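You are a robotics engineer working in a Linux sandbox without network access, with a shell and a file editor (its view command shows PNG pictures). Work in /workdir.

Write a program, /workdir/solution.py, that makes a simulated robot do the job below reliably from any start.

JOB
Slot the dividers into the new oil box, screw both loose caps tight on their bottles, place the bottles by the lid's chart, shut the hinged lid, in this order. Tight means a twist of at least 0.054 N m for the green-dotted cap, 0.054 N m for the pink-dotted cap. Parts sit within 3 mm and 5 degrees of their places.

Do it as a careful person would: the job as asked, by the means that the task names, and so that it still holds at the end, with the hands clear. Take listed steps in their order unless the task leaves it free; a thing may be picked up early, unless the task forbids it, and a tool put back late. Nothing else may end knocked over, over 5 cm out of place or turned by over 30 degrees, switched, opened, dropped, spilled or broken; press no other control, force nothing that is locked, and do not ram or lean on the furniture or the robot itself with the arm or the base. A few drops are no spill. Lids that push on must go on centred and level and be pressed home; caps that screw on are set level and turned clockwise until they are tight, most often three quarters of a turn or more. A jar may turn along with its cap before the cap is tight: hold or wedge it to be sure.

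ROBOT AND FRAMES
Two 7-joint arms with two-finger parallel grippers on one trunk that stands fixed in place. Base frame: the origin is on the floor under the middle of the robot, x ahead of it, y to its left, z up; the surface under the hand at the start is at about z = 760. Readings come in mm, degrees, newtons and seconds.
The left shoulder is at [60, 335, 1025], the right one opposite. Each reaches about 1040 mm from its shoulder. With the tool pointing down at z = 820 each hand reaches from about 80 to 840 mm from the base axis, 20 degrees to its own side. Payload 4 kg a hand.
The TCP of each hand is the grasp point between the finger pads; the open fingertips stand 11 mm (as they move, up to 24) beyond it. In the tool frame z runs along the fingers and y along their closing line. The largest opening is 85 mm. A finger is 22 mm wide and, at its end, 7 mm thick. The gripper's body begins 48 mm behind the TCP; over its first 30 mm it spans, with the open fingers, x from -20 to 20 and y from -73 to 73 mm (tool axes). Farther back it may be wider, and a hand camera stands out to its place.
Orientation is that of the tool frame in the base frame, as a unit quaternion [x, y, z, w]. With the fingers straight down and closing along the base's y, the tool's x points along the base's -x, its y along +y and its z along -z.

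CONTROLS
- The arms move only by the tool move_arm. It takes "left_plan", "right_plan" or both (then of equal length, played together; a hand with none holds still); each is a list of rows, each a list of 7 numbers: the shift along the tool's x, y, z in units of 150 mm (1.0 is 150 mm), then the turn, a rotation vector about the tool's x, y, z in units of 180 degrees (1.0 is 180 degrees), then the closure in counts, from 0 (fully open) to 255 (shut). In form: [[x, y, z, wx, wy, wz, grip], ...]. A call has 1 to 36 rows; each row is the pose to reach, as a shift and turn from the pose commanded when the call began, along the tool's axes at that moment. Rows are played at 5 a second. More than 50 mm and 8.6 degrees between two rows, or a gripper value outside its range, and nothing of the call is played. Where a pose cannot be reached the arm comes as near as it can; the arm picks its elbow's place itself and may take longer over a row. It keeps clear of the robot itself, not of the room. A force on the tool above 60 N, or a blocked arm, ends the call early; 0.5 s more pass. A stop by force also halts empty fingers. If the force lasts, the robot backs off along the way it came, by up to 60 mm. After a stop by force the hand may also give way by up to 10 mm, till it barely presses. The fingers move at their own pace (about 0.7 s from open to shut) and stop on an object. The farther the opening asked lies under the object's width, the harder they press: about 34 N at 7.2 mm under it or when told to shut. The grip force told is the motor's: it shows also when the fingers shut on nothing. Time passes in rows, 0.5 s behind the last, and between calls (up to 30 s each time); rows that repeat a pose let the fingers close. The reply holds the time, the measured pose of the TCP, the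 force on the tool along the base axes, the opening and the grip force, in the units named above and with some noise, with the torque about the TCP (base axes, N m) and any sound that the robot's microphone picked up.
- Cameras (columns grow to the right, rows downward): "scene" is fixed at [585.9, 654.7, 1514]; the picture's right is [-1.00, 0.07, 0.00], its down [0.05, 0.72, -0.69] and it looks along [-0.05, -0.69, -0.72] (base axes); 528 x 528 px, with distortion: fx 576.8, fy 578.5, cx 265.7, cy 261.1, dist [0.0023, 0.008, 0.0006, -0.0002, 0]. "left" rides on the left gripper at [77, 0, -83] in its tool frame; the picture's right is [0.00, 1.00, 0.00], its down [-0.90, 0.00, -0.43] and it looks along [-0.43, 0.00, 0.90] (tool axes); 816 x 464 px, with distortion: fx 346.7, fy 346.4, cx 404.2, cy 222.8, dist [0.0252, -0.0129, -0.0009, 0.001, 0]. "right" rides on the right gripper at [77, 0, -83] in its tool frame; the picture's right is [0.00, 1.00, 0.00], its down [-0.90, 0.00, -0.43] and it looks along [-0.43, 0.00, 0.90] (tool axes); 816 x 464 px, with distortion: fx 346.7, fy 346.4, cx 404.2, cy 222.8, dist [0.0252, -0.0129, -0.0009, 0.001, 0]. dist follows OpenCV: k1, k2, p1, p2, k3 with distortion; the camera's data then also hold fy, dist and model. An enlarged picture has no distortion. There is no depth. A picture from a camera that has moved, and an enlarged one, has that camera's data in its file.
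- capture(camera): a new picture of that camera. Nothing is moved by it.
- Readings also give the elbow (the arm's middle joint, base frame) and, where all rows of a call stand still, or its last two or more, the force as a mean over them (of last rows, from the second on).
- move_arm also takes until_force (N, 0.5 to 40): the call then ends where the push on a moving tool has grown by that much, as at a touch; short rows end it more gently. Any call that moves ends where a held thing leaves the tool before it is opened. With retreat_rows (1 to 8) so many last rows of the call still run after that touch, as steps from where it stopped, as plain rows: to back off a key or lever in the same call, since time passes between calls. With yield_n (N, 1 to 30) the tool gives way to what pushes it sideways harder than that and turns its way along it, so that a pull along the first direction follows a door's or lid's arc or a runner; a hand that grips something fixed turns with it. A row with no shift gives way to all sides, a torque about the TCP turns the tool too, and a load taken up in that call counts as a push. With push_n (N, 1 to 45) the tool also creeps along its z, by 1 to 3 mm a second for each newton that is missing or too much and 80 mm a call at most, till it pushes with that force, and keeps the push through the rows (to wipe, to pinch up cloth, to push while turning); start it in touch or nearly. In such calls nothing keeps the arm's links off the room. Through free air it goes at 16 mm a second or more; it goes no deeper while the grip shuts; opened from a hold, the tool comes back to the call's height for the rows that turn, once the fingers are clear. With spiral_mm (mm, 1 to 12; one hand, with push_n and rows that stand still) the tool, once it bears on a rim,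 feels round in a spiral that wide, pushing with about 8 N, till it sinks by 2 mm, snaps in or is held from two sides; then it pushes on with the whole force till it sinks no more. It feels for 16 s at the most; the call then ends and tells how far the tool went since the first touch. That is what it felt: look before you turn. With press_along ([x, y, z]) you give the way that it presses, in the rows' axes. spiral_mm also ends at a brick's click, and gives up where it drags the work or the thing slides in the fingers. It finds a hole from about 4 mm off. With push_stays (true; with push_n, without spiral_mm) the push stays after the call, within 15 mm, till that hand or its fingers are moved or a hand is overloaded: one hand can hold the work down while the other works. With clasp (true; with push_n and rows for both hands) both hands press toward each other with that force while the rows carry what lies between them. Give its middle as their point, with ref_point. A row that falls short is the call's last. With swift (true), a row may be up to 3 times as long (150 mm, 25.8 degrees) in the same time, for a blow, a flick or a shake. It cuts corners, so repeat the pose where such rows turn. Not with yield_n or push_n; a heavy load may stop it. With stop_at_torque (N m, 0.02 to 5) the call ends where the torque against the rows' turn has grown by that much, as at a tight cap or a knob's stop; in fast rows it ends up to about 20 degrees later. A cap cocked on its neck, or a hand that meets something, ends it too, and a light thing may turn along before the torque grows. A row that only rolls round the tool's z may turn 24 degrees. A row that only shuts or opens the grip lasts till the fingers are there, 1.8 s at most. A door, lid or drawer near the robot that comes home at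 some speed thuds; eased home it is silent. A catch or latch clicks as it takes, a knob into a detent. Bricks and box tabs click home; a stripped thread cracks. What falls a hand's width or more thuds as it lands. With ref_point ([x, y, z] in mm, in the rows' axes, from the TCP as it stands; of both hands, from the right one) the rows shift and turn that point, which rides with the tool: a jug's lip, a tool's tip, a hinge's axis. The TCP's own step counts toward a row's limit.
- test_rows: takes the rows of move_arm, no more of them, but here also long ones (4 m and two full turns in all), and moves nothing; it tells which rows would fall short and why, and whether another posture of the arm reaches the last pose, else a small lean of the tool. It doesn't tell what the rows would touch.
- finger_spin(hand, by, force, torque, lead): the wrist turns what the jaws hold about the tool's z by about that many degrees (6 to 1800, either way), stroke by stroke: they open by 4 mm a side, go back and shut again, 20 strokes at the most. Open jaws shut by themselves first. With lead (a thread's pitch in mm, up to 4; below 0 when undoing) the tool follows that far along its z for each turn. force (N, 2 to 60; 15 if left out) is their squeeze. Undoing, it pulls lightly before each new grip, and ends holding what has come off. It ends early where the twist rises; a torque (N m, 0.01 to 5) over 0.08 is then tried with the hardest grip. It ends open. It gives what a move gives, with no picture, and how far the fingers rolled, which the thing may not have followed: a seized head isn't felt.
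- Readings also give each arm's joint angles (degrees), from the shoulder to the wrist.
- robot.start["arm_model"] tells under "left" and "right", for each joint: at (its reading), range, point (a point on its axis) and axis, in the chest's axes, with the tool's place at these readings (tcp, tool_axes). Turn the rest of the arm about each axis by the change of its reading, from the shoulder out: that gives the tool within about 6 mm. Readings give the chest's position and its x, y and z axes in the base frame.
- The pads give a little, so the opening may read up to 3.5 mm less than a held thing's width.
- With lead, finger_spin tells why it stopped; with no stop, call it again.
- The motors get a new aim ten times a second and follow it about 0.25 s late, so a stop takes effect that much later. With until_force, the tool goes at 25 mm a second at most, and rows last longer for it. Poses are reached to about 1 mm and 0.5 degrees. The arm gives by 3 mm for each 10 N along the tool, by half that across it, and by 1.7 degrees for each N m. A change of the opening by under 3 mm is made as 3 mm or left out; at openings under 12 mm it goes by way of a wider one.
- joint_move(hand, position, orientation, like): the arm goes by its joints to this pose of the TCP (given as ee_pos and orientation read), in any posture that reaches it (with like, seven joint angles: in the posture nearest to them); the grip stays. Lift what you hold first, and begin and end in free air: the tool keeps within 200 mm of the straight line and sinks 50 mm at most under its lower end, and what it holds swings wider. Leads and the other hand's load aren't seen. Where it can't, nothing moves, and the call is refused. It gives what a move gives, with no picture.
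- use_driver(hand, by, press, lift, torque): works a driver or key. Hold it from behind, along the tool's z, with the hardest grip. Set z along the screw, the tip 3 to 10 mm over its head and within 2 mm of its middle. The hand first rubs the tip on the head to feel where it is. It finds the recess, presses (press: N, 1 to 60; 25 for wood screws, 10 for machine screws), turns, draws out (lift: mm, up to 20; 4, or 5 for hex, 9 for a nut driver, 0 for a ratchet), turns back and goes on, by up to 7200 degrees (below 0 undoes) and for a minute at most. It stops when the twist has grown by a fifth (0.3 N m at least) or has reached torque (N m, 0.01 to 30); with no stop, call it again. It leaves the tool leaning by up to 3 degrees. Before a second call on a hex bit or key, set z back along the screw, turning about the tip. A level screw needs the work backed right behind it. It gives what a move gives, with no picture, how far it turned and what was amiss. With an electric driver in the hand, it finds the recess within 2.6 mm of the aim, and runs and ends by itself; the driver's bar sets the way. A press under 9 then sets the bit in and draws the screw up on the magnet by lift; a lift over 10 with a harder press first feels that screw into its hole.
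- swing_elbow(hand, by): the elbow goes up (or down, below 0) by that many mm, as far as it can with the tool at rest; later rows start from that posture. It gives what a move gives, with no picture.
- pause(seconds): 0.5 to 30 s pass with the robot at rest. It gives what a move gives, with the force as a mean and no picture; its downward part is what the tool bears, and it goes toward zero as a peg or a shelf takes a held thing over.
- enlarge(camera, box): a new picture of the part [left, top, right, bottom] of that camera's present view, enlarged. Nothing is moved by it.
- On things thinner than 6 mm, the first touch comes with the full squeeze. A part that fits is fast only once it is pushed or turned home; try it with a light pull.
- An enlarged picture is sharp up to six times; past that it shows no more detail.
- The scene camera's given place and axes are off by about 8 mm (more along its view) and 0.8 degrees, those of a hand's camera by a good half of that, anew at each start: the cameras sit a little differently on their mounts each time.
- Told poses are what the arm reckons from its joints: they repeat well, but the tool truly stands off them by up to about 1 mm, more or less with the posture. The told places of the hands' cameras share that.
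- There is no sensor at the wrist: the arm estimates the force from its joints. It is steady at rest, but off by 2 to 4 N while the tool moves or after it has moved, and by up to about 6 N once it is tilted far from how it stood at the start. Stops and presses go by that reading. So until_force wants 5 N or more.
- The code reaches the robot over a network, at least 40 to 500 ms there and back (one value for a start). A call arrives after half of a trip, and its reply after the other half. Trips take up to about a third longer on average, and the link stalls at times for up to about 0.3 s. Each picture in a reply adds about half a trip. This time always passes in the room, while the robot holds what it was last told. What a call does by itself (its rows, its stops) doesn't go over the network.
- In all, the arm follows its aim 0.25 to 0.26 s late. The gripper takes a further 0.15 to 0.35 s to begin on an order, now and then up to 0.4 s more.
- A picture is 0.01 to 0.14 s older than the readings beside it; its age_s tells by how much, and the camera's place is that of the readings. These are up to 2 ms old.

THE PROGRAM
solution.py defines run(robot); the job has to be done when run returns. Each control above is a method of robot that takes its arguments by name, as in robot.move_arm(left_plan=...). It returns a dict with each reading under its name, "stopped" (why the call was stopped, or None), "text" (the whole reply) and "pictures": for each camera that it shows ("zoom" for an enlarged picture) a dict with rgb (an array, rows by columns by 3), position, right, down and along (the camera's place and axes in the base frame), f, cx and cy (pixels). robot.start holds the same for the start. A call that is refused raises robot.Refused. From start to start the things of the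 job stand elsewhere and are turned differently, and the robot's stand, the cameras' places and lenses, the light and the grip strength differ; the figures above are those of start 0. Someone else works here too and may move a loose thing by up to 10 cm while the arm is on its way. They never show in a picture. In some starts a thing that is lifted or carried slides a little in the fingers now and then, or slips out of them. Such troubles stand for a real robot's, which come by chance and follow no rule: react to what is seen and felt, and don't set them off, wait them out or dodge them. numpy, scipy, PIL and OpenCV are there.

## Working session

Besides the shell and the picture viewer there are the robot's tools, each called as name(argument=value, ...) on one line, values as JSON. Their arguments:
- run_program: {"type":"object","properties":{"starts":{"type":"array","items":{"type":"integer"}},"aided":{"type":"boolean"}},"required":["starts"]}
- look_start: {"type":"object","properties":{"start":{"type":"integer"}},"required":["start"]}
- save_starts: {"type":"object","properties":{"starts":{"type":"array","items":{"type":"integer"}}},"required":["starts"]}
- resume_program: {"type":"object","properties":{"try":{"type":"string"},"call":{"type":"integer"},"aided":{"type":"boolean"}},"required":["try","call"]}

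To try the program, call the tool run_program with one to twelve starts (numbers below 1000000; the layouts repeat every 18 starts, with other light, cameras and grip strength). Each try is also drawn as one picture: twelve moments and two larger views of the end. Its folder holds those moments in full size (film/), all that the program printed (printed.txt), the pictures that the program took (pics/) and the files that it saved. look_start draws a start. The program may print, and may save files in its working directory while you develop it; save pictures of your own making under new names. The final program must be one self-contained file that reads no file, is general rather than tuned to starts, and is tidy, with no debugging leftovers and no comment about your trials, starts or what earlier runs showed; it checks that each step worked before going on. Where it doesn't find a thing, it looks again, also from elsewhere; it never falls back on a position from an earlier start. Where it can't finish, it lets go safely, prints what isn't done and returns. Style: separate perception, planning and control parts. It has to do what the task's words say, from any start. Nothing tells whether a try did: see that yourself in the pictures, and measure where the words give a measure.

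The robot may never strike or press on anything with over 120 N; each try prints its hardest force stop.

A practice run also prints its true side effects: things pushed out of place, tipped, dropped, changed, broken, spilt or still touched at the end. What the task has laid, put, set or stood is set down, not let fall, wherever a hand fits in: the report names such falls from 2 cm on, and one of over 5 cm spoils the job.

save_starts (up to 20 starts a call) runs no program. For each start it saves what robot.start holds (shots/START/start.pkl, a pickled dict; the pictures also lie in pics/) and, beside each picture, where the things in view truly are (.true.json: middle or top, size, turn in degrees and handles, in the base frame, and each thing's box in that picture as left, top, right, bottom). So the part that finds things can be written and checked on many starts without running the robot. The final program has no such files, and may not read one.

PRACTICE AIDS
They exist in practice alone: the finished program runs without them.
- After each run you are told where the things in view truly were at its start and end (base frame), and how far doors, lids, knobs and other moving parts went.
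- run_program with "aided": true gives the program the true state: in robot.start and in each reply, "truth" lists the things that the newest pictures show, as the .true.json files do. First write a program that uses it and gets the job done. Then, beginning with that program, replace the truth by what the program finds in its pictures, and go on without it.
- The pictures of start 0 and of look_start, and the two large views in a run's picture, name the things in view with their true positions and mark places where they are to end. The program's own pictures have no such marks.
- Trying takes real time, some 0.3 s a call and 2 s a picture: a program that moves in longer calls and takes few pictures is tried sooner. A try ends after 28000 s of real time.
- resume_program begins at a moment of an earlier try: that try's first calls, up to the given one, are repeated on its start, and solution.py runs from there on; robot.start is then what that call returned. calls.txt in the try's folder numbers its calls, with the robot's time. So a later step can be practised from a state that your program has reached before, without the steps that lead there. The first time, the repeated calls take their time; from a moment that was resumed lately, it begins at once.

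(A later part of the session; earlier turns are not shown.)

```bash
cd /workdir && ls && cat build.sh && wc -l src/* && cat src/00_head* && cat src/30_planning*
```

```text
__pycache__
build.sh
dev
fn.sh
lg.sh
pics
runs
sd.sh
shots
sm.sh
solution.py
src
start0
tmp
#!/bin/bash
# ./build.sh        final program;  ./build.sh spy [exp]   with logging
cd /workdir
cat src/00_head.py src/20_perception.py src/30_planning.py src/40_control.py src/50_job.py > solution.py
for f in "$@"; do cat dev/$f.py >> solution.py; done
python -m py_compile solution.py && wc -l solution.py
   283 src/00_head.py
   644 src/20_perception.py
   459 src/30_planning.py
   212 src/40_control.py
   533 src/50_job.py
  2131 total
"""Fill the oil box: slot the dividers, cap two bottles, place all nine by the chart, shut the lid.

The file has five parts: the shapes of the things, perception, planning, control and the job.
Lengths are in mm, angles in degrees, all in the robot's base frame unless said otherwise.
"""
from collections import Counter
from contextlib import suppress
from dataclasses import dataclass, field, replace
from itertools import product

import cv2
import numpy as np
from scipy.ndimage import gaussian_filter1d, maximum_filter
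from scipy.optimize import differential_evolution, least_squares, linear_sum_assignment
from scipy.spatial.transform import Rotation


# ======================================================================================
# Geometry and the shapes of the things
# ======================================================================================

UP = np.array([0.0, 0.0, 1.0])

TABLE_Z = 760.0
MAT_Z = TABLE_Z + 9.0
FLOOR_Z = MAT_Z + 5.0                   # the floor inside the box
RIM_Z = MAT_Z + 44.3
BOX_HALF = np.array([66.0, 61.5])       # front to back, side to side
WALL = 8.0
CELL_PITCH = np.array([39.6, 36.6])
HINGE_X = 66.5
LID_LENGTH, LID_DEPTH, LID_OPEN = 132.0, 46.0, 108.0
LID_TOP = 41.0                          # height of the shut lid over the rim, as a light press feels it
CHART_DEPTH, CHART_ROWS, CHART_PITCH, CHART_DOT = 41.0, (37.5, 68.0, 98.5), 33.0, 10.5

LONG, SHORT = 122.0, 113.0              # long dividers have their notches up and go in first
DIVIDER_HEIGHT, DIVIDER_THICKNESS = 32.0, 3.0
HOLDER_HALF = np.array([40.0, 8.0, 10.0])

BODY_RADIUS, NECK_RADIUS, DROPPER_RADIUS = 12.5, 7.0, 6.4
CAP_RADIUS, DOT_RADIUS, MOUTH_RADIUS = 10.5, 8.3, 7.7
HEIGHT = {"bottle": 60.0, "open": 55.0, "cap": 17.0}
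CAP_REST = 46.0                         # height of a cap's rim on the neck before it is turned

PAD_HALF, TIP = 11.0, 24.0              # half a pad's width; how far it reaches beyond the TCP
CAMERA_AT = np.array([77.0, 0.0, -83.0])
CAMERA_ALONG = np.array([-0.43, 0.0, 0.903])


class Setback(Exception):
    """An action went wrong in a way that a fresh look and another try may mend."""


class Unfinished(Exception):
    """A step of the job cannot be completed."""


def wrap(angle):
    return (angle + 180.0) % 360.0 - 180.0


def heading(angle):
    return np.array([np.cos(np.radians(angle)), np.sin(np.radians(angle)), 0.0])


def azimuth(vector):
    return float(np.degrees(np.arctan2(vector[1], vector[0])))


def norm(vector):
    return np.linalg.norm(vector, axis=-1)


def unit(vector):
    return vector / norm(vector)[..., None]


def lattice(low, high, step):
    ticks = [np.linspace(a, b, int(np.ceil(abs(b - a) / step)) + 1) for a, b in zip(low, high)]
    return np.array(list(product(*ticks)))


def rotation(vector):
    return Rotation.from_rotvec(vector, degrees=True).as_matrix()


def rotation_vector(matrix):
    return Rotation.from_matrix(matrix).as_rotvec(degrees=True)


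def pose(point, side, lean=0.0, tilt=0.0):
    """A hand pose: the TCP, the compass angle of the camera's side of the hand, the lean of the
    fingertips toward that side, and their tilt along the closing line."""
    return np.array([*point, side, lean, tilt], float)


def axes(hand_pose):
    """The tool's axes, as columns, in that pose."""
    side, lean, tilt = hand_pose[3:]
    return Rotation.from_euler("ZYX", [side, -lean, tilt + 180.0], degrees=True).as_matrix()


def backed(hand_pose, distance):
    return shifted(hand_pose, -distance * axes(hand_pose)[:, 2])


def shifted(hand_pose, shift):
    return hand_pose + np.r_[shift, 0.0, 0.0, 0.0]


def raised(hand_pose, height):
    return shifted(hand_pose, height * UP)


def in_tool(hand_pose, points):
    return (points - hand_pose[:3]) @ axes(hand_pose)


def from_tool(hand_pose, points):
    return hand_pose[:3] + points @ axes(hand_pose).T


def fingertip(opening):
    """How far beyond the TCP the pads reach at that opening."""
    return float(np.interp(opening, [25.0, 45.0, 65.0, 85.0], [TIP, 21.7, 17.5, 11.0]))


def finger_shape(opening):
    """Points that outline one finger and its links, in the tool frame."""
    tip, jaw, knuckle = fingertip(opening), opening / 2, 66.0 + 11.0 * opening / 85.0
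    strips = [((jaw, tip), (jaw, tip - 37.0), PAD_HALF), ((jaw + 7.0, tip), (jaw + 7.0, tip - 37.0), PAD_HALF),
              ((jaw + 13.5, tip - 6.0), (jaw + 13.5, tip - 32.0), 7.0),
              ((jaw + 13.5, tip - 32.0), (jaw + 32.0, tip - 45.0), 16.0),
              ((jaw + 32.0, tip - 45.0), (knuckle, -52.0), 23.0)]
    return np.array([[x, *(np.array(a) + u * (np.array(b) - a))] for a, b, half in strips
                     for x in np.linspace(-half, half, 5) for u in np.linspace(0.0, 1.0, 7)])


def hand_shape(opening):
    """Points that outline the hand in the tool frame."""
    finger = finger_shape(opening)
    knuckle = finger[-1, 1]
    blocks = [((-24, -knuckle, -100), (24, knuckle, -50)),              # linkage
              ((62, -26, -128), (106, 26, -85)),                        # camera
              ((-60, -26, -126), (-20, 26, -76)),                       # block across from it
              ((-48, -64, -190), (82, 64, -138)),                       # vision module
              ((-48, -48, -330), (48, 48, -100))]                       # wrist
    return np.vstack([finger, finger * [1, -1, 1]] + [lattice(*block, 24.0) for block in blocks])


@dataclass(eq=False)
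class Box:
    centre: np.ndarray                  # x, y
    yaw: float

    @property
    def axes(self):
        return rotation(self.yaw * UP)

    def place(self, points):
        return np.r_[self.centre, 0.0] + points @ self.axes.T

    def point(self, x, y, z):
        return self.place(np.array([x, y, z]))

    def local(self, point):
        return (point - np.r_[self.centre, 0.0]) @ self.axes

    def holds(self, point):
        return bool(np.all(np.abs(self.local(point)[:2]) < BOX_HALF))

    def behind(self, point):
        """Whether the point lies under the open lid."""
        x, y, _ = self.local(point)
        return bool(0.0 < x - BOX_HALF[0] + WALL < 100.0 and abs(y) < BOX_HALF[1])

    def cell(self, number):
        """The middle of a cell's floor; they are numbered row by row from the front right."""
        return self.point(*(CELL_PITCH * [number // 3 - 1, number % 3 - 1]), FLOOR_Z)

    def lid_axes(self, angle):
        """From the hinge to the lid's front edge, across, and out through its top."""
        return self.axes @ rotation([0.0, angle, 0.0]) * [-1.0, 1.0, 1.0]

    def lid_point(self, angle, along, across, out):
        return self.point(HINGE_X, 0.0, RIM_Z) + self.lid_axes(angle) @ [along, across, out]

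    def blocks(self, angle):
        """The box and its lid, each as middle, axes (the third toward its bottom) and half size."""
        return [(self.point(0.0, 0.0, (MAT_Z + RIM_Z) / 2), self.axes * [1, 1, -1], np.r_[BOX_HALF, (RIM_Z - MAT_Z) / 2]),
                (self.lid_point(angle, LID_LENGTH / 2, 0.0, LID_DEPTH / 2), self.lid_axes(angle), np.r_[BOX_HALF, LID_DEPTH / 2])]

    def slots(self):
        """The four dividers as they are to stand, in their order; each points to the front or right."""
        x, y = CELL_PITCH / 2
        z = FLOOR_Z + DIVIDER_HEIGHT / 2
        return ([Divider(self.point(0.0, s * y, z), self.yaw + 180.0, LONG) for s in (1, -1)]
                + [Divider(self.point(s * x, 0.0, z), self.yaw - 90.0, SHORT) for s in (1, -1)])


@dataclass(eq=False)
class Mat:
    centre: np.ndarray
    half: np.ndarray
    yaw: float

    def margin(self, points):
        """How far inside the mat's outline the points lie."""
        local = (points - np.r_[self.centre, 0.0]) @ rotation(self.yaw * UP)
        return np.min(self.half - np.abs(local[..., :2]), axis=-1)


@dataclass(eq=False)
class Divider:
    middle: np.ndarray
    yaw: float
    length: float
    roll: float = 0.0                   # about its length; a quarter turn when it lies flat
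    pitch: float = 0.0

    @property
    def axes(self):
        """Along it, through it, and toward the edge that belongs on top."""
        return Rotation.from_euler("ZYX", [self.yaw, self.pitch, self.roll], degrees=True).as_matrix()

    @property
    def half(self):
        return np.array([self.length, DIVIDER_THICKNESS, DIVIDER_HEIGHT]) / 2

    @property
    def top(self):
        return self.middle + self.half[2] * self.axes[:, 2]

    @property
    def block(self):
        return self.middle, self.axes, self.half

    @property
    def holder(self):
        """The block of the holder that it stands in."""
        return np.r_[self.middle[:2], MAT_Z], self.axes, HOLDER_HALF


@dataclass(eq=False)
class Item:
    kind: str                           # a key of HEIGHT: capped bottle, open bottle or loose cap
    base: np.ndarray
    axis: np.ndarray                    # from its base to its top
    colour: np.ndarray = None
    number: int = None                  # of its dot on the chart, and so of its cell

    @property
    def top(self):
        return self.base + HEIGHT[self.kind] * self.axis

    @property
    def middle(self):
        return (self.base + self.top) / 2

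    @property
    def radius(self):
        return CAP_RADIUS if self.kind == "cap" else BODY_RADIUS

    @property
    def upright(self):
        return self.axis[2] > 0.9

    @property
    def lying(self):
        return abs(self.axis[2]) < 0.5


@dataclass(eq=False)
class World:
    box: Box = None
    mat: Mat = None
    lid: float = LID_OPEN
    seated: int = 0                     # how many of the box's slots are filled
    dividers: list = field(default_factory=list)
    holders: list = field(default_factory=list)
    items: list = field(default_factory=list)
    failed: list = field(default_factory=list)      # grasps that were tried in vain


# ======================================================================================
# Planning
# ======================================================================================

SHOULDER = {"left": np.array([60.0, 335.0, 1025.0]), "right": np.array([60.0, -335.0, 1025.0])}
UPPER_ARM, FOREARM, WRIST_TO_TCP = 421.0, 314.4, 309.5
WRIST_RANGE = (265.0, 712.0)            # distance from the shoulder at which the arm is at ease
ROLL_RANGE = 160.0                      # either way from the direction in which the arm points
JAW_CLEARANCE = 12.0                    # the jaws come down this much wider than the thing
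PINCH_OPENING = DIVIDER_HEIGHT + 10.0


def best_of(plans, complaint):
    """Of pairs of a merit and a plan, the best plan."""
    if not plans:
        raise Setback(complaint)
    return max(plans, key=lambda plan: plan[0])[1]


def item_shape(item):
    """Points on a bottle or cap."""
    across = np.linalg.svd(item.axis[None])[2][1:]
    ring = np.array([heading(a)[:2] for a in range(0, 360, 45)]) @ across * item.radius
    return np.vstack([item.base + h * item.axis + ring for h in np.linspace(0.0, HEIGHT[item.kind], 4)])


def divider_shape(divider):
    return divider.middle + lattice(-divider.half * [1, 0, 1], divider.half * [1, 0, 1], 12.0) @ divider.axes.T


def top_edge(shape):
    """Of a divider's shape, the two ends of the edge that belongs on top."""
    return shape.reshape(-1, 4, 3)[[0, -1], -1]


def between(start, goal, shift=15.0, turn=8.0):
    """Poses on the straight way from one pose to the other, the first left out."""
    change = goal - start
    swing = np.hypot(abs(change[3]) + abs(change[5]), change[4])
    count = int(max(1, np.ceil(norm(change[:3]) / shift), np.ceil(swing / turn)))
    return [start + change * k / count for k in range(1, count + 1)]


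def tray(middle, frame, half):
    """The five boards of the box or of its lid, each as middle, axes and half size."""
    boards = []
    for axis, end in ((0, 1), (0, -1), (1, 1), (1, -1), (2, 1)):
        size = half.copy()
        size[axis] = WALL / 2 if axis < 2 else (FLOOR_Z - MAT_Z) / 2
        boards.append((middle + end * (half[axis] - size[axis]) * frame[:, axis], frame, size))
    return boards


class Obstacles:
    """What stands on the table, as blocks and cylinders, but for the thing that is handled."""

    def __init__(self, world, without=None):
        box, self.mat, self.failed = world.box, world.mat, world.failed
        self.blocks = [board for block in box.blocks(world.lid) for board in tray(*block)] + world.holders
        self.blocks += [(divider.middle, divider.axes, divider.half + [0.0, 1.2, 0.0])
                        for divider in world.dividers + box.slots()[:world.seated] if divider is not without]
        self.cylinders = []
        for item in world.items:
            if item is not without:
                self.cylinders.append((item.base, item.axis, CAP_RADIUS, HEIGHT[item.kind]))
                if item.kind != "cap":
                    self.cylinders.append((item.base, item.axis, BODY_RADIUS, 37.0))

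    def distance(self, points):
        """How far each point is from the nearest thing (the table and the mat aside)."""
        gaps = [np.abs((points - middle) @ frame) - half for middle, frame, half in self.blocks]
        for base, axis, radius, length in self.cylinders:
            along = (points - base) @ axis
            out = norm(points - base - along[:, None] * axis)
            gaps.append(np.c_[out - radius, np.abs(along - length / 2) - length / 2, np.full(len(out), -1e3)])
        gaps = np.array(gaps)
        return (norm(np.maximum(gaps, 0.0)) + np.minimum(gaps.max(axis=2), 0.0)).min(axis=0)

    def clearance(self, shape, hand_poses, enough=30.0):
        """The least gap that a shape, riding with the tool, leaves at these poses."""
        points = np.vstack([from_tool(p, shape) for p in hand_poses])
        ground = np.where(self.mat.margin(points) > -2.0, MAT_Z, TABLE_Z)
        if np.any(points[:, 2] < ground - 0.5):
            return -10.0
        points = points[points[:, 2] < RIM_Z + LID_LENGTH + enough]
        return min(enough, self.distance(points).min()) if len(points) else enough


def facing(hand, point):
    return azimuth(point[:3] - SHOULDER[hand])


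def unwound(hand, hand_pose):
    """The same pose, its side given by the angle that keeps the wrist nearest to mid-range."""
    middle = facing(hand, hand_pose)
    return pose(hand_pose[:3], middle + wrap(hand_pose[3] - middle), *hand_pose[4:])


def wrist_and_elbow(hand, hand_pose):
< truncated lines 411-498 >
...ted(attitude, camera - axes(attitude) @ CAMERA_AT))
        if in_reach(hand, view):
            return view
    return None


def pad_reach(lean):
    """How far below the TCP the lowest corner of a pad is at that lean."""
    return TIP * np.cos(np.radians(lean)) + PAD_HALF * np.sin(np.radians(abs(lean)))


def jaw_clearance(world, item):
    return JAW_CLEARANCE / 2 if world.box.holds(item.base) else JAW_CLEARANCE


def pad_line(item):
    """How near to its base the pads may come: they take bottles by the cap or neck."""
    return {"bottle": 44.0, "open": 42.0, "cap": 2.5}[item.kind]


def grasp_from_above(item, side, lean, shallow=0.0):
    point = item.base + (pad_line(item) + shallow + pad_reach(lean)) * UP
    return pose(point - 18.0 * np.sin(np.radians(lean)) * heading(side), side, lean)


def grasp_lying(item, lean):
    """The hand leans over the item's top end; with a lean below 0 the camera is on that side."""
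    along = heading(azimuth(item.axis))
    point = (item.base + (pad_line(item) + pad_reach(90.0 - abs(lean))) * along
             + (2.5 - item.radius + pad_reach(lean)) * UP)
    return pose(point, azimuth(along if lean < 0 else -along), lean)


def grasp_across(item, turn, aside):
    """Straight down on a lying item: on a cap, or on the body of a bottle."""
    point = item.base + (min(HEIGHT[item.kind] / 2, 22.0) + aside) * item.axis
    return pose(point + (2.5 - item.radius + TIP) * UP, azimuth(item.axis) + turn)


def moved_with(grasp, before, after):
    """The same grasp of an item that is not quite where it was."""
    turn = wrap(azimuth(after.axis) - azimuth(before.axis)) if before.lying else 0.0
    return pose(after.middle + rotation(turn * UP) @ (grasp[:3] - before.middle), grasp[3] + turn, *grasp[4:])


def delivery(grasp, point, target, side, lean):
    """The pose that brings a point of the thing, taken in that grasp, to the target.

    The point lies in the thing's middle plane, which the jaws have drawn to their own middle.
    """
    attitude = pose(np.zeros(3), side, lean)
    return shifted(attitude, target - axes(attitude) @ (in_tool(grasp, point) * [1, 0, 1]))


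def rate(hand, obstacles, shape, hand_pose, rise=60.0, roll=ROLL_RANGE):
    """The gap that the hand keeps on its way down to that pose, less where it has failed; None out of reach."""
    if not (in_reach(hand, hand_pose, roll) and in_reach(hand, raised(hand_pose, rise), roll)):
        return None
    failures = sum(norm(p[:3] - hand_pose[:3]) < 8.0 and abs(wrap(2 * (p[3] - hand_pose[3]))) < 40.0 for p in obstacles.failed)
    return obstacles.clearance(shape, [raised(hand_pose, h) for h in np.linspace(0.0, rise, 4)], 12.0) - 5.0 * failures


def best_side(hand, obstacles, opening, pose_at):
    """Of all sides, the pose with the most room and the least twist of the wrist, with its merit."""
    shape, options = hand_shape(opening), []
    for side in np.arange(-180.0, 180.0, 15.0):
        option = unwound(hand, pose_at(side))
        gap = rate(hand, obstacles, shape, option)
        if gap is not None and gap > 0.5:
            options.append((gap - abs(option[3] - facing(hand, option)) / 45.0, option))
    return max(options, key=lambda option: option[0], default=(-np.inf, None))


def plan_transfer(hand, world, item, target, leans=(0.0, 10.0, 18.0, 26.0)):
    """A grasp of an upright item, and the pose that stands it at the target."""
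    obstacles, width = Obstacles(world, item), 2 * CAP_RADIUS
    there, plans = replace(item, base=target), []
    for lean in leans:
        merit_down, down = best_side(hand, obstacles, width + jaw_clearance(world, there), lambda s: grasp_from_above(there, s, lean))
        if down is not None:
            merit_up, up = best_side(hand, obstacles, width + jaw_clearance(world, item), lambda s: grasp_from_above(item, s, lean))
            if up is not None:
                plans.append((min(merit_up, merit_down) - lean / 10.0, (up, down)))
    return best_of(plans, "no free grasp")


def plan_cap_grasp(hand, world, cap):
    """A grasp of an upright cap; a shallow one where the mat's edge is in the way."""
    obstacles = Obstacles(world, cap)
    for shallow in (0.0, MAT_Z - TABLE_Z - 1.0):
        _, grasp = best_side(hand, obstacles, 2 * CAP_RADIUS + JAW_CLEARANCE,
                             lambda side: grasp_from_above(cap, side, 0.0, shallow))
        if grasp is not None:
            return grasp
    raise Setback("no free grasp of the cap")


def grasp_divider(divider, side, lean):
    point = divider.top + (pad_reach(lean) - 13.0 - abs(lean) / 10.0) * UP
    return pose(point - 18.0 * np.sin(np.radians(lean)) * heading(side), side, lean)


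def leans_for_slot(world, slot):
    """The leans at which the right hand can bring a divider into the slot, each with its merit."""
    obstacles, shape = Obstacles(world), hand_shape(12.0)
    gaps = {lean: rate("right", obstacles, shape, unwound("right", grasp_divider(slot, slot.yaw, lean)), roll=166.0)
            for lean in (0.0, 10.0, -10.0, 20.0, -20.0, 28.0, -28.0)}
    return {lean: gap - abs(lean) / 4.0 for lean, gap in gaps.items() if gap is not None and gap > -1.0}


def plan_divider(world, divider, slot):
    """A grasp of a standing divider that will do for the slot too, the camera at its outer end."""
    obstacles, shape, plans = Obstacles(world, divider), hand_shape(24.0), []
    for (lean, merit), flip in product(leans_for_slot(world, slot).items(), (0.0, 180.0)):
        up, down = (unwound("right", grasp_divider(*where, lean)) for where in ((divider, divider.yaw + flip), (slot, slot.yaw)))
        gap = rate("right", obstacles, shape, up)
        if gap is not None and gap > -1.0:
            plans.append((min(merit, gap - abs(lean) / 4.0) - abs(up[3] - down[3]) / 90.0, up))
    return best_of(plans, "no free grasp of the divider")


def pinch_at(divider, along, flip):
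    """The jaws astride a fallen divider: their tips on the mat or, on a steep one, higher than a holder."""
    tips = MAT_Z if abs(divider.roll) > 45.0 else max(divider.top[2] - 10.0, MAT_Z + HOLDER_HALF[2] + 5.0)
    return unwound("right", pose(np.r_[divider.middle[:2], tips + TIP] + along * heading(divider.yaw), divider.yaw + flip))


def plan_pinch(world, divider, reach):
    """The pinch with the most room, up to that far from the divider's middle."""
    obstacles, shape, plans = Obstacles(world, divider), hand_shape(PINCH_OPENING), []
    for along, flip in product(np.linspace(-reach, reach, 21), (0.0, 180.0)):
        pinch = pinch_at(divider, along, flip)
        gap = rate("right", obstacles, shape, pinch)
        if gap is not None:
            plans.append((min(gap, 6.0) - abs(along) / 30.0 - abs(pinch[3] - facing("right", pinch)) / 180.0, pinch))
    return best_of(plans, "the divider is out of reach")


def lies_clear(world, divider):
    """Whether a divider lies flat on the bare mat, with room for the jaws at its middle."""
    obstacles = Obstacles(world, divider)
    return bool(abs(divider.roll) == 90.0 and obstacles.distance(divider_shape(divider)).min() > 3.0
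                and obstacles.clearance(hand_shape(PINCH_OPENING), [pinch_at(divider, 0.0, 0.0)]) > 2.0)


def plan_to_lay_flat(world, divider):
    """A pinch of a divider that lies on or near something, and the pose that lays it on the bare mat."""
    obstacles, plans = Obstacles(world, divider), []
    pinch, shape = plan_pinch(world, divider, divider.length / 2), hand_shape(PINCH_OPENING)
    along = in_tool(pinch, divider.middle)[0]
    for spot, side in product(lattice((-120.0, -200.0, MAT_Z), (40.0, -20.0, MAT_Z), 15.0), (0.0, 90.0, 180.0, -90.0)):
        laid = Divider(world.box.place(spot) + divider.half[1] * UP, world.box.yaw + side, divider.length, 90.0)
        room = min(obstacles.distance(divider_shape(laid)).min(), world.mat.margin(divider_shape(laid)).min())
        if room > 6.0:
            down = pinch_at(laid, -along, 0.0)
            room = min(room, *(rate("right", obstacles, shape, p) or 0.0 for p in (down, pinch_at(laid, 0.0, 0.0))))
            plans.append((min(room, 12.0) - norm(down[:3] - pinch[:3]) / 100.0 - abs(down[3] - pinch[3]) / 90.0, down))
    return pinch, best_of(plans, "no free place for the divider")


def plan_handover(world, divider, pinch):
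    """Where the right hand offers a pinched divider, slanting up to the left; the left hand's pose
    at that end; and the roll with which it then brings the right edge to the top."""
    middle = world.box.point(-60.0, -95.0, MAT_Z + 95.0)
    offer = delivery(pinch, divider.middle, middle, -90.0, -30.0)
    way = np.sign((axes(offer) @ axes(pinch).T @ divider.axes[:, 2])[0])
    end = middle - (divider.length / 2 - 20.0 + TIP) * axes(offer)[:, 0]
    return offer, pose(end, 90.0 * (way - 1.0), 0.0, -60.0 * way), 90.0 * way


def plans_to_hold(world, item, grasp):
    """Ways for the right hand to hold the body of a bottle that hangs in the left hand.

    Each is the left hand's pose, and the right hand's poses in waiting and at the bottle.
    """
    obstacles, shape = Obstacles(world, item), hand_shape(45.0)
    for lift, across, side in product((60.0, 85.0), (10.0, -30.0, 50.0), (90.0, 75.0, 55.0)):
        base = world.box.point(-BOX_HALF[0] - 35.0, across, MAT_Z + lift)
        left = delivery(grasp, item.base, base, side, 0.0)
        hold = pose(base + 17.0 * UP, side, 85.0)
        waiting, hold = backed(hold, 130.0), backed(hold, 13.0)
        if (in_reach("left", left) and in_reach("right", hold) and in_reach("right", waiting)
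                and obstacles.clearance(shape, [waiting, *between(waiting, hold, 40.0)]) > 6.0):
            yield left, waiting, hold


def free_spots(world, item, room=24.0):
    """Places on the mat where the item could stand with room around it, the nearest first."""
    mat = world.mat
    spots = lattice((*-mat.half, MAT_Z), (*mat.half, MAT_Z), 14.0) @ rotation(mat.yaw * UP).T + np.r_[mat.centre, 0.0]
    spots = spots[mat.margin(spots) > 22.0]
    obstacles = Obstacles(world, item)
    gaps = np.min([obstacles.distance(spots + h * UP) for h in (10.0, 50.0, 110.0)], axis=0)
    spots = spots[gaps > item.radius + room]
    return spots[np.argsort(norm(spots - item.middle))]


def room_to_turn(world, bottle, place):
    """Whether the left hand can turn all the way round on the bottle, were it to stand there."""
    sides = facing("left", place) + np.arange(-ROLL_RANGE, ROLL_RANGE + 1.0, 20.0)
    poses = [grasp_from_above(Item("bottle", place, UP), side, 0.0) for side in sides]
    return (in_reach("left", raised(poses[1], 60.0))
            and Obstacles(world, bottle).clearance(hand_shape(2 * CAP_RADIUS + JAW_CLEARANCE), poses) > 2.5)


def quarter_turns(hand, obstacles, lying, spots):
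    """Pairs of poses that hold an item the same way, lying as one of those and standing at one of the spots."""
    shape, plans = hand_shape(2 * lying[0].radius + JAW_CLEARANCE), []
    for item, lean in product(lying, (-22.0, -32.0, 45.0)):
        flat = unwound(hand, grasp_lying(item, lean))
        gap_flat = rate(hand, obstacles, shape, flat) or 0.0
        for spot, side in product(spots, np.arange(-180.0, 180.0, 20.0) if gap_flat > 0.5 else ()):
            erect = unwound(hand, delivery(flat, item.base, spot, side, lean - 90.0 * np.sign(lean)))
            if all(in_reach(hand, p, 125.0, 25.0) for p in between(raised(flat, 50.0), raised(erect, 30.0), 100.0, 15.0)[::-1]):
                gap = rate(hand, obstacles, shape, erect, 40.0) or 0.0
                if gap > 3.0:
                    cost = abs(erect[3] - flat[3]) / 60.0 + norm(spot - item.middle) / 30.0 + abs(lean) / 8.0
                    plans.append((cost - min(gap, gap_flat), flat, erect))
    return [plan[1:] for plan in sorted(plans, key=lambda plan: plan[0])]


def laid_at(item, spot, yaw):
    return replace(item, base=spot + item.radius * UP - HEIGHT[item.kind] / 2 * heading(yaw), axis=heading(yaw))


def plans_to_right(hand, world, item):
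    """Pairs of a grasp and a pose that stand a lying item up, or lay an overturned cap on its side."""
    obstacles, spots = Obstacles(world, item), free_spots(world, item)
    if item.lying:
        return quarter_turns(hand, obstacles, [item], spots[:80:5])
    lying = [laid_at(item, spot, yaw) for spot, yaw in product(spots[:60:12], np.arange(0.0, 360.0, 45.0))]
    return [pair[::-1] for pair in quarter_turns(hand, obstacles, lying, [item.top])]


def plan_to_lay_elsewhere(hand, world, item):
    """A grasp of an item from above, and the pose that sets it down where it is more easily righted."""
    obstacles, shape = Obstacles(world, item), hand_shape(2 * item.radius + JAW_CLEARANCE)
    grasps = [unwound(hand, grasp_across(item, turn, aside)) for aside, turn in product((0.0, 4.0, -4.0, 8.0, -8.0), (0.0, 180.0))]
    grasps = [grasp for grasp in grasps if (rate(hand, obstacles, shape, grasp) or 0.0) > 0.5][:2]
    for spot, turn, grasp in product(free_spots(world, item, 30.0)[::6], (90.0, -90.0, 45.0), grasps):
        laid = laid_at(item, spot, turn)
        down = unwound(hand, delivery(grasp, item.middle, laid.middle, grasp[3] + turn - azimuth(item.axis), 0.0))
        later = unwound(hand, grasp_lying(laid, -22.0))
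        if (all((rate(hand, obstacles, shape, p) or 0.0) > 5.0 for p in (down, later))
                and plans_to_right(hand, replace(world, items=[laid if i is item else i for i in world.items]), laid)):
            return grasp, down
    raise Setback("no way to stand the thing up")


def lid_path(box, side, offset):
    """Poses and openings with which the open jaws, astride the lid, swing it shut.

    The far finger pushes the lid over; then the lid sinks onto the near one and rides it down.
    """
    path = []
    for angle in np.arange(LID_OPEN, 3.9, -2.0):
        slant = np.interp(angle, [0.0, 50.0, 70.0], [45.0, 40.0, 28.0])
        attitude = pose(np.zeros(3), box.yaw + side, 0.0, -slant * np.sign(side))
        along = axes(attitude)[:, 2]
        across = np.cross(along, box.axes[:, 1])
        across *= np.sign(across[2])
        lip, back = (box.lid_point(angle, LID_LENGTH, offset, out) for out in (0.0, LID_DEPTH))
        opening = np.interp(angle, [20.0, 40.0, 62.0, 80.0], [85.0, 58.0, 58.0, 85.0])
        bite = np.interp(angle, [4.0, 14.0, 60.0, 90.0], [4.0, 15.0, 15.0, 11.0])
        pushing = np.clip((angle - 50.0) / 6.0, 0.0, 1.0)
        middle = pushing * (back @ across - opening / 2) + (1 - pushing) * (lip @ across + opening / 2)
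        depth = (max(lip @ along, back @ along) + bite) - fingertip(opening)
        point = lip + (middle - lip @ across) * across + (depth - lip @ along) * along
        path.append((shifted(attitude, point), opening))
        if angle == LID_OPEN:
            path = [(shifted(path[0][0], gap * across), opening) for gap in (12.0, 8.0, 4.0, 0.0)]
    return path + [(shifted(path[-1][0], -gap * across), opening) for gap in (2.0, 4.0, 6.0)]
```

```bash
cd /workdir && cat src/40_control*
```

```text
# ======================================================================================
# Control
# ======================================================================================

EASY_POSTURE = [0.0, 20.0, 0.0, 80.0, 0.0, 80.0, 0.0]


def closure(opening):
    return float(np.clip(255.0 * (1.0 - opening / 85.0), 0.0, 255.0))


class Arm:
    """One arm. Rows count from the pose last commanded, so that pose is tracked here: each call
    ends a little off it at random, and a small filter averages those readings."""

    def __init__(self, robot, name):
        self.robot, self.name = robot, name
        self.reply, self.camera = robot.start, Camera()
        self.opening = self.width
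        self.load = None                # points of the thing held, in the tool frame
        self.origin = None              # the pose in which it can be put back
        self.pose = pose(np.zeros(3), facing(name, self.read("ee_pos")))
        self.resync()

    def read(self, key):
        return np.array(self.reply[f"{self.name}_{key}"], float)

    @property
    def width(self):
        return float(self.read("gripper_width"))

    def measured(self):
        """The pose as last read."""
        side, pitch, roll = Rotation.from_quat(self.read("orientation")).as_euler("ZYX", degrees=True)
        return pose(self.read("ee_pos"), self.pose[3] + wrap(side - self.pose[3]), -pitch, wrap(roll - 180.0))

    def resync(self):
        self.pose = self.measured()
        self.axes = axes(self.pose)
        self.doubt_shift, self.doubt_turn = 100.0, 10.0

    def look(self, target=None, half=None):
        """A picture from the hand's camera; with a target, enlarged to that far on either side."""
        self.reply = self.robot.pause(seconds=0.5)
        hand_pose = self.measured()
        if target is None:
            picture = self.robot.capture(camera=self.name)["pictures"][self.name]
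        else:
            box = zoom_box(self.robot.start["pictures"][self.name], hand_pose, target, half)
            picture = self.robot.enlarge(camera=self.name, box=box)["pictures"]["zoom"]
        return View(self.camera, picture, hand_pose, self.width)

    def rows(self, poses, openings):
        return [[*map(float, (p[:3] - self.pose[:3]) @ self.axes / 150.0),
                 *map(float, rotation_vector(self.axes.T @ axes(p)) / 180.0),
                 closure(opening)] for p, opening in zip(poses, openings)]

    def send(self, rows, **options):
        self.reply = self.robot.move_arm(**{f"{self.name}_plan": rows}, **options)

    def play(self, poses, openings, **options):
        """One call of move_arm. Tells whether the last pose was reached."""
        self.send(self.rows(poses, openings), **options)
        start, goal = self.pose, poses[-1]
        self.opening = openings[-1]
        self.pose = (start + goal) / 2
        found = self.measured()
        miss, twist = found[:3] - goal[:3], rotation_vector(axes(found) @ axes(goal).T)
        if self.reply["stopped"] or "push_n" in options or norm(miss) > 4.0 or norm(twist) > 2.5:
            self.resync()
            return False
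        self.pose, self.axes = goal.copy(), axes(goal)
        self.doubt_shift += np.radians(norm(goal[:3] - start[:3])) ** 2 * self.doubt_turn + 0.002
        gain = self.doubt_shift / (self.doubt_shift + 0.16)
        self.pose[:3] += gain * miss
        self.doubt_shift *= 1.0 - gain
        if norm(goal[3:] - start[3:]) > 1.0:
            gain = self.doubt_turn / (self.doubt_turn + 0.09)
            self.axes = rotation(gain * twist) @ self.axes
            self.doubt_turn = self.doubt_turn * (1.0 - gain) + 0.001
        return True

    def follow(self, goals, opening=None, shift=45.0, turn=8.0, **options):
        """Goes through the poses, as far as it gets. Tells whether the last one was reached."""
        poses = [p for a, b in zip([self.pose, *goals], goals) for p in between(a, b, shift, turn)]
        opening = self.opening if opening is None else opening
        while poses:
            poses, count = between(self.pose, poses[0], 49.0, 8.4) + poses[1:], 1
            while count < min(36, len(poses)) and np.abs(poses[count] - self.pose)[3:].sum() < 175.0:
                count += 1
            arrived = self.play(poses[:count], [opening] * count, **options)
            poses = poses[count:]
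            if self.load is not None and self.width < 1.0:
                self.load = None
                raise Setback("the thing slipped out of the fingers")
            if self.reply["stopped"]:
                return False
        return arrived

    def move(self, goals, opening=None, **options):
        """Like follow, in free air: the last pose has to be reached."""
        for _ in range(3):
            if self.follow(goals, opening, **options):
                return
            if self.reply["stopped"]:
                raise Setback(self.reply["stopped"])
            goals = goals[-1:]
        raise Setback("a pose is out of reach")

    def lower(self, goal, force=6.0, step=5.0):
        """Goes slowly until it touches or arrives. Tells how far above the goal it ended."""
        self.follow([goal], shift=step, until_force=force)
        return self.read("ee_pos")[2] - goal[2]

    def press(self, force):
        """Pushes along the tool with that force. Tells at what height it came to rest."""
        self.send([[0.0] * 6 + [closure(self.opening)]] * 5, push_n=force)
        self.resync()
        return self.pose[2]

    def feel_height(self, point, side, lean, force):
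        """Presses with shut fingers on the point. Tells how far above it they came to rest."""
        touch = pose(point + pad_reach(lean) * UP - 18.0 * np.sin(np.radians(lean)) * heading(side), side, lean)
        self.move([raised(touch, 14.0)], 0.0)
        height = self.lower(raised(touch, -8.0), force, 3.0) - 8.0
        self.rise(30.0)
        return height

    def rise(self, height):
        """Straight up from where the hand is, whatever it was told last."""
        self.resync()
        self.move([raised(self.pose, height)])

    def roll(self, degrees, step, **options):
        """Turns the tool about its own axis; clockwise, seen from behind, is positive."""
        turns = np.linspace(0.0, degrees, int(np.ceil(abs(degrees) / step)) + 1)[1:]
        self.send([[0.0] * 5 + [float(turn) / 180.0, closure(self.opening)] for turn in turns], **options)
        self.pose[3] -= degrees * (0.5 if self.reply["stopped"] else 1.0)
        self.resync()

    def jaws(self, opening):
        self.opening = opening
        self.send([[0.0] * 6 + [closure(opening)]])

    def grasp(self, points, *widths):
        """Shuts on a thing of one of those widths, which then rides with the tool."""
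        self.jaws(0.0)
        if not any(max(1.0, width - 3.5) < self.width < width + 1.5 for width in widths):
            raise Setback(f"the jaws closed to {self.width:.1f} mm on a thing {widths[0]:.0f} mm wide")
        self.origin = self.measured()
        self.load = in_tool(self.origin, points)

    def held(self):
        """Where the points of the thing held are now."""
        return from_tool(self.measured(), self.load)

    def take_over(self, other, width):
        """Shuts on the thing that the other hand holds, which then lets go."""
        self.grasp(other.held(), width)
        self.origin = raised(self.origin, MAT_Z - self.held()[:, 2].min())
        other.release(20.0)

    def release(self, extra):
        self.load = None
        self.jaws(self.width + extra)

    def can_follow(self, goals):
        poses = [p for a, b in zip([self.pose, *goals], goals) for p in between(a, b, 200.0, 30.0)]
        reply = self.robot.test_rows(**{f"{self.name}_plan": self.rows(poses[:36], [self.opening] * 36)})
        return not reply.get(f"{self.name} hand would fall short")

    def travel(self, world, goal, opening=None, without=None):
        """Goes to the pose over whatever stands in the way."""
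        self.raise_elbow()
        shape = hand_shape(max(self.width, opening or 0.0))
        if self.load is not None:
            shape = np.vstack([shape, self.load])
        self.move(route(self.name, Obstacles(world, without), shape, self.pose, goal), opening)

    def carry(self, world, goal, item):
        """Takes a bottle or cap to the pose, low and slowly."""
        self.raise_elbow()
        shape = np.vstack([hand_shape(self.width), self.load])
        self.move(low_route(self.name, Obstacles(world, item), shape, self.pose, goal), shift=15.0)

    def raise_elbow(self):
        """Turning the wrist lets the elbow drift down and out; this brings it back up."""
        sunk = SHOULDER[self.name][2] + wrist_and_elbow(self.name, self.pose)[1][2] - self.read("elbow")[2]
        if sunk > 25.0:
            self.reply = self.robot.swing_elbow(hand=self.name, by=float(sunk))

    @property
    def twisted(self):
        """Whether the shoulder or the wrist has flipped over."""
        joints = self.read("joint angles")
        return bool(abs(joints[0]) > 100.0 or abs(joints[2]) > 100.0 or abs(joints[4]) > 90.0 or joints[5] < 10.0)

    def swing_to(self, goal):
        """Goes to a pose in free air by its joints, ending in an easy posture."""
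        self.reply = self.robot.joint_move(hand=self.name, position=goal[:3].tolist(), like=EASY_POSTURE,
                                           orientation=Rotation.from_matrix(axes(goal)).as_quat().tolist())
        self.pose = goal
        self.resync()

    def spin(self, degrees, torque, lead):
        """Turns a cap until the twist reaches that torque. Tells whether it did."""
        self.reply = self.robot.finger_spin(hand=self.name, by=degrees, force=25.0, torque=torque, lead=lead)
        self.opening = self.width
        self.resync()
        return "rose to the torque" in (self.reply["stopped"] or "")
```

```bash
cd /workdir && sed -n 120,225p src/30_planning.py
```

```text
def drawn_into_reach(hand, hand_pose):
    """The pose, shifted toward or away from the shoulder as far as the arm's length needs it."""
    wrist = wrist_and_elbow(hand, hand_pose)[0]
    limits = np.sqrt(np.maximum(np.add(WRIST_RANGE, (-10.0, 10.0)) ** 2 - wrist[2] ** 2, 0.0))
    return shifted(hand_pose, (np.clip(norm(wrist[:2]), *limits) - norm(wrist[:2])) * heading(azimuth(wrist)))


def route(hand, obstacles, shape, start, goal, margin=10.0):
    """Up, across and down again, as low as the way is free."""
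    for height in max(start[2], goal[2]) + np.arange(0.0, 300.0, 12.0):
        corners = [raised(p, height - p[2]) for p in (start, goal)]
        across = [drawn_into_reach(hand, p) for p in corners[:1] + between(*corners, 20.0, 12.0)]
        if obstacles.clearance(shape, across) >= margin:
            break
    way = [start] + corners + [goal]
    way = [p for a, b in zip(way, way[1:]) if norm(b - a) > 0.5 for p in between(a, b, 44.0, 7.9)]
    return [drawn_into_reach(hand, p) for p in way[:-1]] + [goal]


def low_route(hand, obstacles, shape, start, goal, margin=11.0):
    """A way for something breakable: close over the mat, and higher only where things are in the way."""
    way, heights = [start] + between(start, goal, 12.0, 7.9), []
    for p in way:
        lowest = p[2] - from_tool(p, shape)[:, 2].min() + MAT_Z + margin
        heights.append(next((z for z in lowest + np.arange(0.0, 200.0, 5.0)
                             if obstacles.clearance(shape, [raised(p, z - p[2])]) >= margin), lowest + 200.0))
    heights = np.minimum(np.maximum.accumulate(heights), np.maximum.accumulate(heights[::-1])[::-1])
    heights[-2:] = np.maximum(heights[-2:], goal[2])
    return [drawn_into_reach(hand, raised(p, z - p[2])) for p, z in zip(way, maximum_filter(heights, 3))] + [goal]


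def viewpoint(target, side, lean, distance, tilt=0.0):
    """The pose in which the hand's camera looks straight at the target from that far."""
    attitude = pose(np.zeros(3), side, lean, tilt)
    return shifted(attitude, target - axes(attitude) @ (CAMERA_AT + distance * CAMERA_ALONG))


def reachable_viewpoint(hand, world, target, side, lean, distance):
    """That viewpoint, slanted away from the shoulder and drawn back as far as it has to be."""
    obstacles, shape = Obstacles(world), hand_shape(85.0)
    outward = np.radians(side - facing(hand, target))
    for extra, slant in product((0.0, 30.0, 60.0), (0.0, 8.0, 16.0, 24.0, 32.0, 40.0, -10.0, -20.0)):
        view = unwound(hand, viewpoint(target, side, lean + slant * np.cos(outward), distance + extra,
                                       -slant * np.sin(outward)))
        if in_reach(hand, view) and obstacles.clearance(shape, [view]) > 15.0:
            return view
    return None


def calibration_views(hand, world):
    """Poses that show the box from all round, near and far, and in different parts of the picture."""
    middle, way = world.box.point(0.0, 0.0, RIM_Z), 1.0 if hand == "right" else -1.0
    for turn, lean, distance, aside in ((140, 0, 270, 90), (140, 0, 270, -90), (50, 15, 200, 0), (-40, 15, 330, 60),
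                                        (-130, 0, 220, -70), (-130, 0, 220, 70)):
        side = facing(hand, middle) + way * turn
        view = reachable_viewpoint(hand, world, middle + aside * heading(side + 90.0), side, lean, distance)
        if view is not None:
            yield view


def survey_view(hand, eye, target, side):
    """A pose with the camera near `eye` that has the target in the clear part of the picture."""
    changes = product((0.0, -40.0, 40.0, 80.0, 120.0), (0.0, 40.0, 80.0), (0.0, 20.0, -20.0))
    for out, drop, turn in sorted(changes, key=lambda change: abs(change[0]) + 1.5 * change[1] + 2.5 * abs(change[2])):
        camera = eye + out * heading(facing(hand, eye)) - drop * UP
        sight = unit(target - camera) @ rotation((side + turn) * UP)
        attitude = pose(np.zeros(3), side + turn, np.degrees(np.arctan2(sight[0], -sight[2])) + 14.0,
                        np.degrees(np.arcsin(sight[1])) / 2)
        view = unwound(hand, shifted(attitude, camera - axes(attitude) @ CAMERA_AT))
        if in_reach(hand, view):
            return view
    return None


def pad_reach(lean):
    """How far below the TCP the lowest corner of a pad is at that lean."""
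    return TIP * np.cos(np.radians(lean)) + PAD_HALF * np.sin(np.radians(abs(lean)))


def jaw_clearance(world, item):
    return JAW_CLEARANCE / 2 if world.box.holds(item.base) else JAW_CLEARANCE


def pad_line(item):
    """How near to its base the pads may come: they take bottles by the cap or neck."""
    return {"bottle": 44.0, "open": 42.0, "cap": 2.5}[item.kind]


def grasp_from_above(item, side, lean, shallow=0.0):
    point = item.base + (pad_line(item) + shallow + pad_reach(lean)) * UP
    return pose(point - 18.0 * np.sin(np.radians(lean)) * heading(side), side, lean)


def grasp_lying(item, lean):
    """The hand leans over the item's top end; with a lean below 0 the camera is on that side."""
    along = heading(azimuth(item.axis))
    point = (item.base + (pad_line(item) + pad_reach(90.0 - abs(lean))) * along
             + (2.5 - item.radius + pad_reach(lean)) * UP)
    return pose(point, azimuth(along if lean < 0 else -along), lean)


def grasp_across(item, turn, aside):
    """Straight down on a lying item: on a cap, or on the body of a bottle."""
    point = item.base + (min(HEIGHT[item.kind] / 2, 22.0) + aside) * item.axis
    return pose(point + (2.5 - item.radius + TIP) * UP, azimuth(item.axis) + turn)
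```

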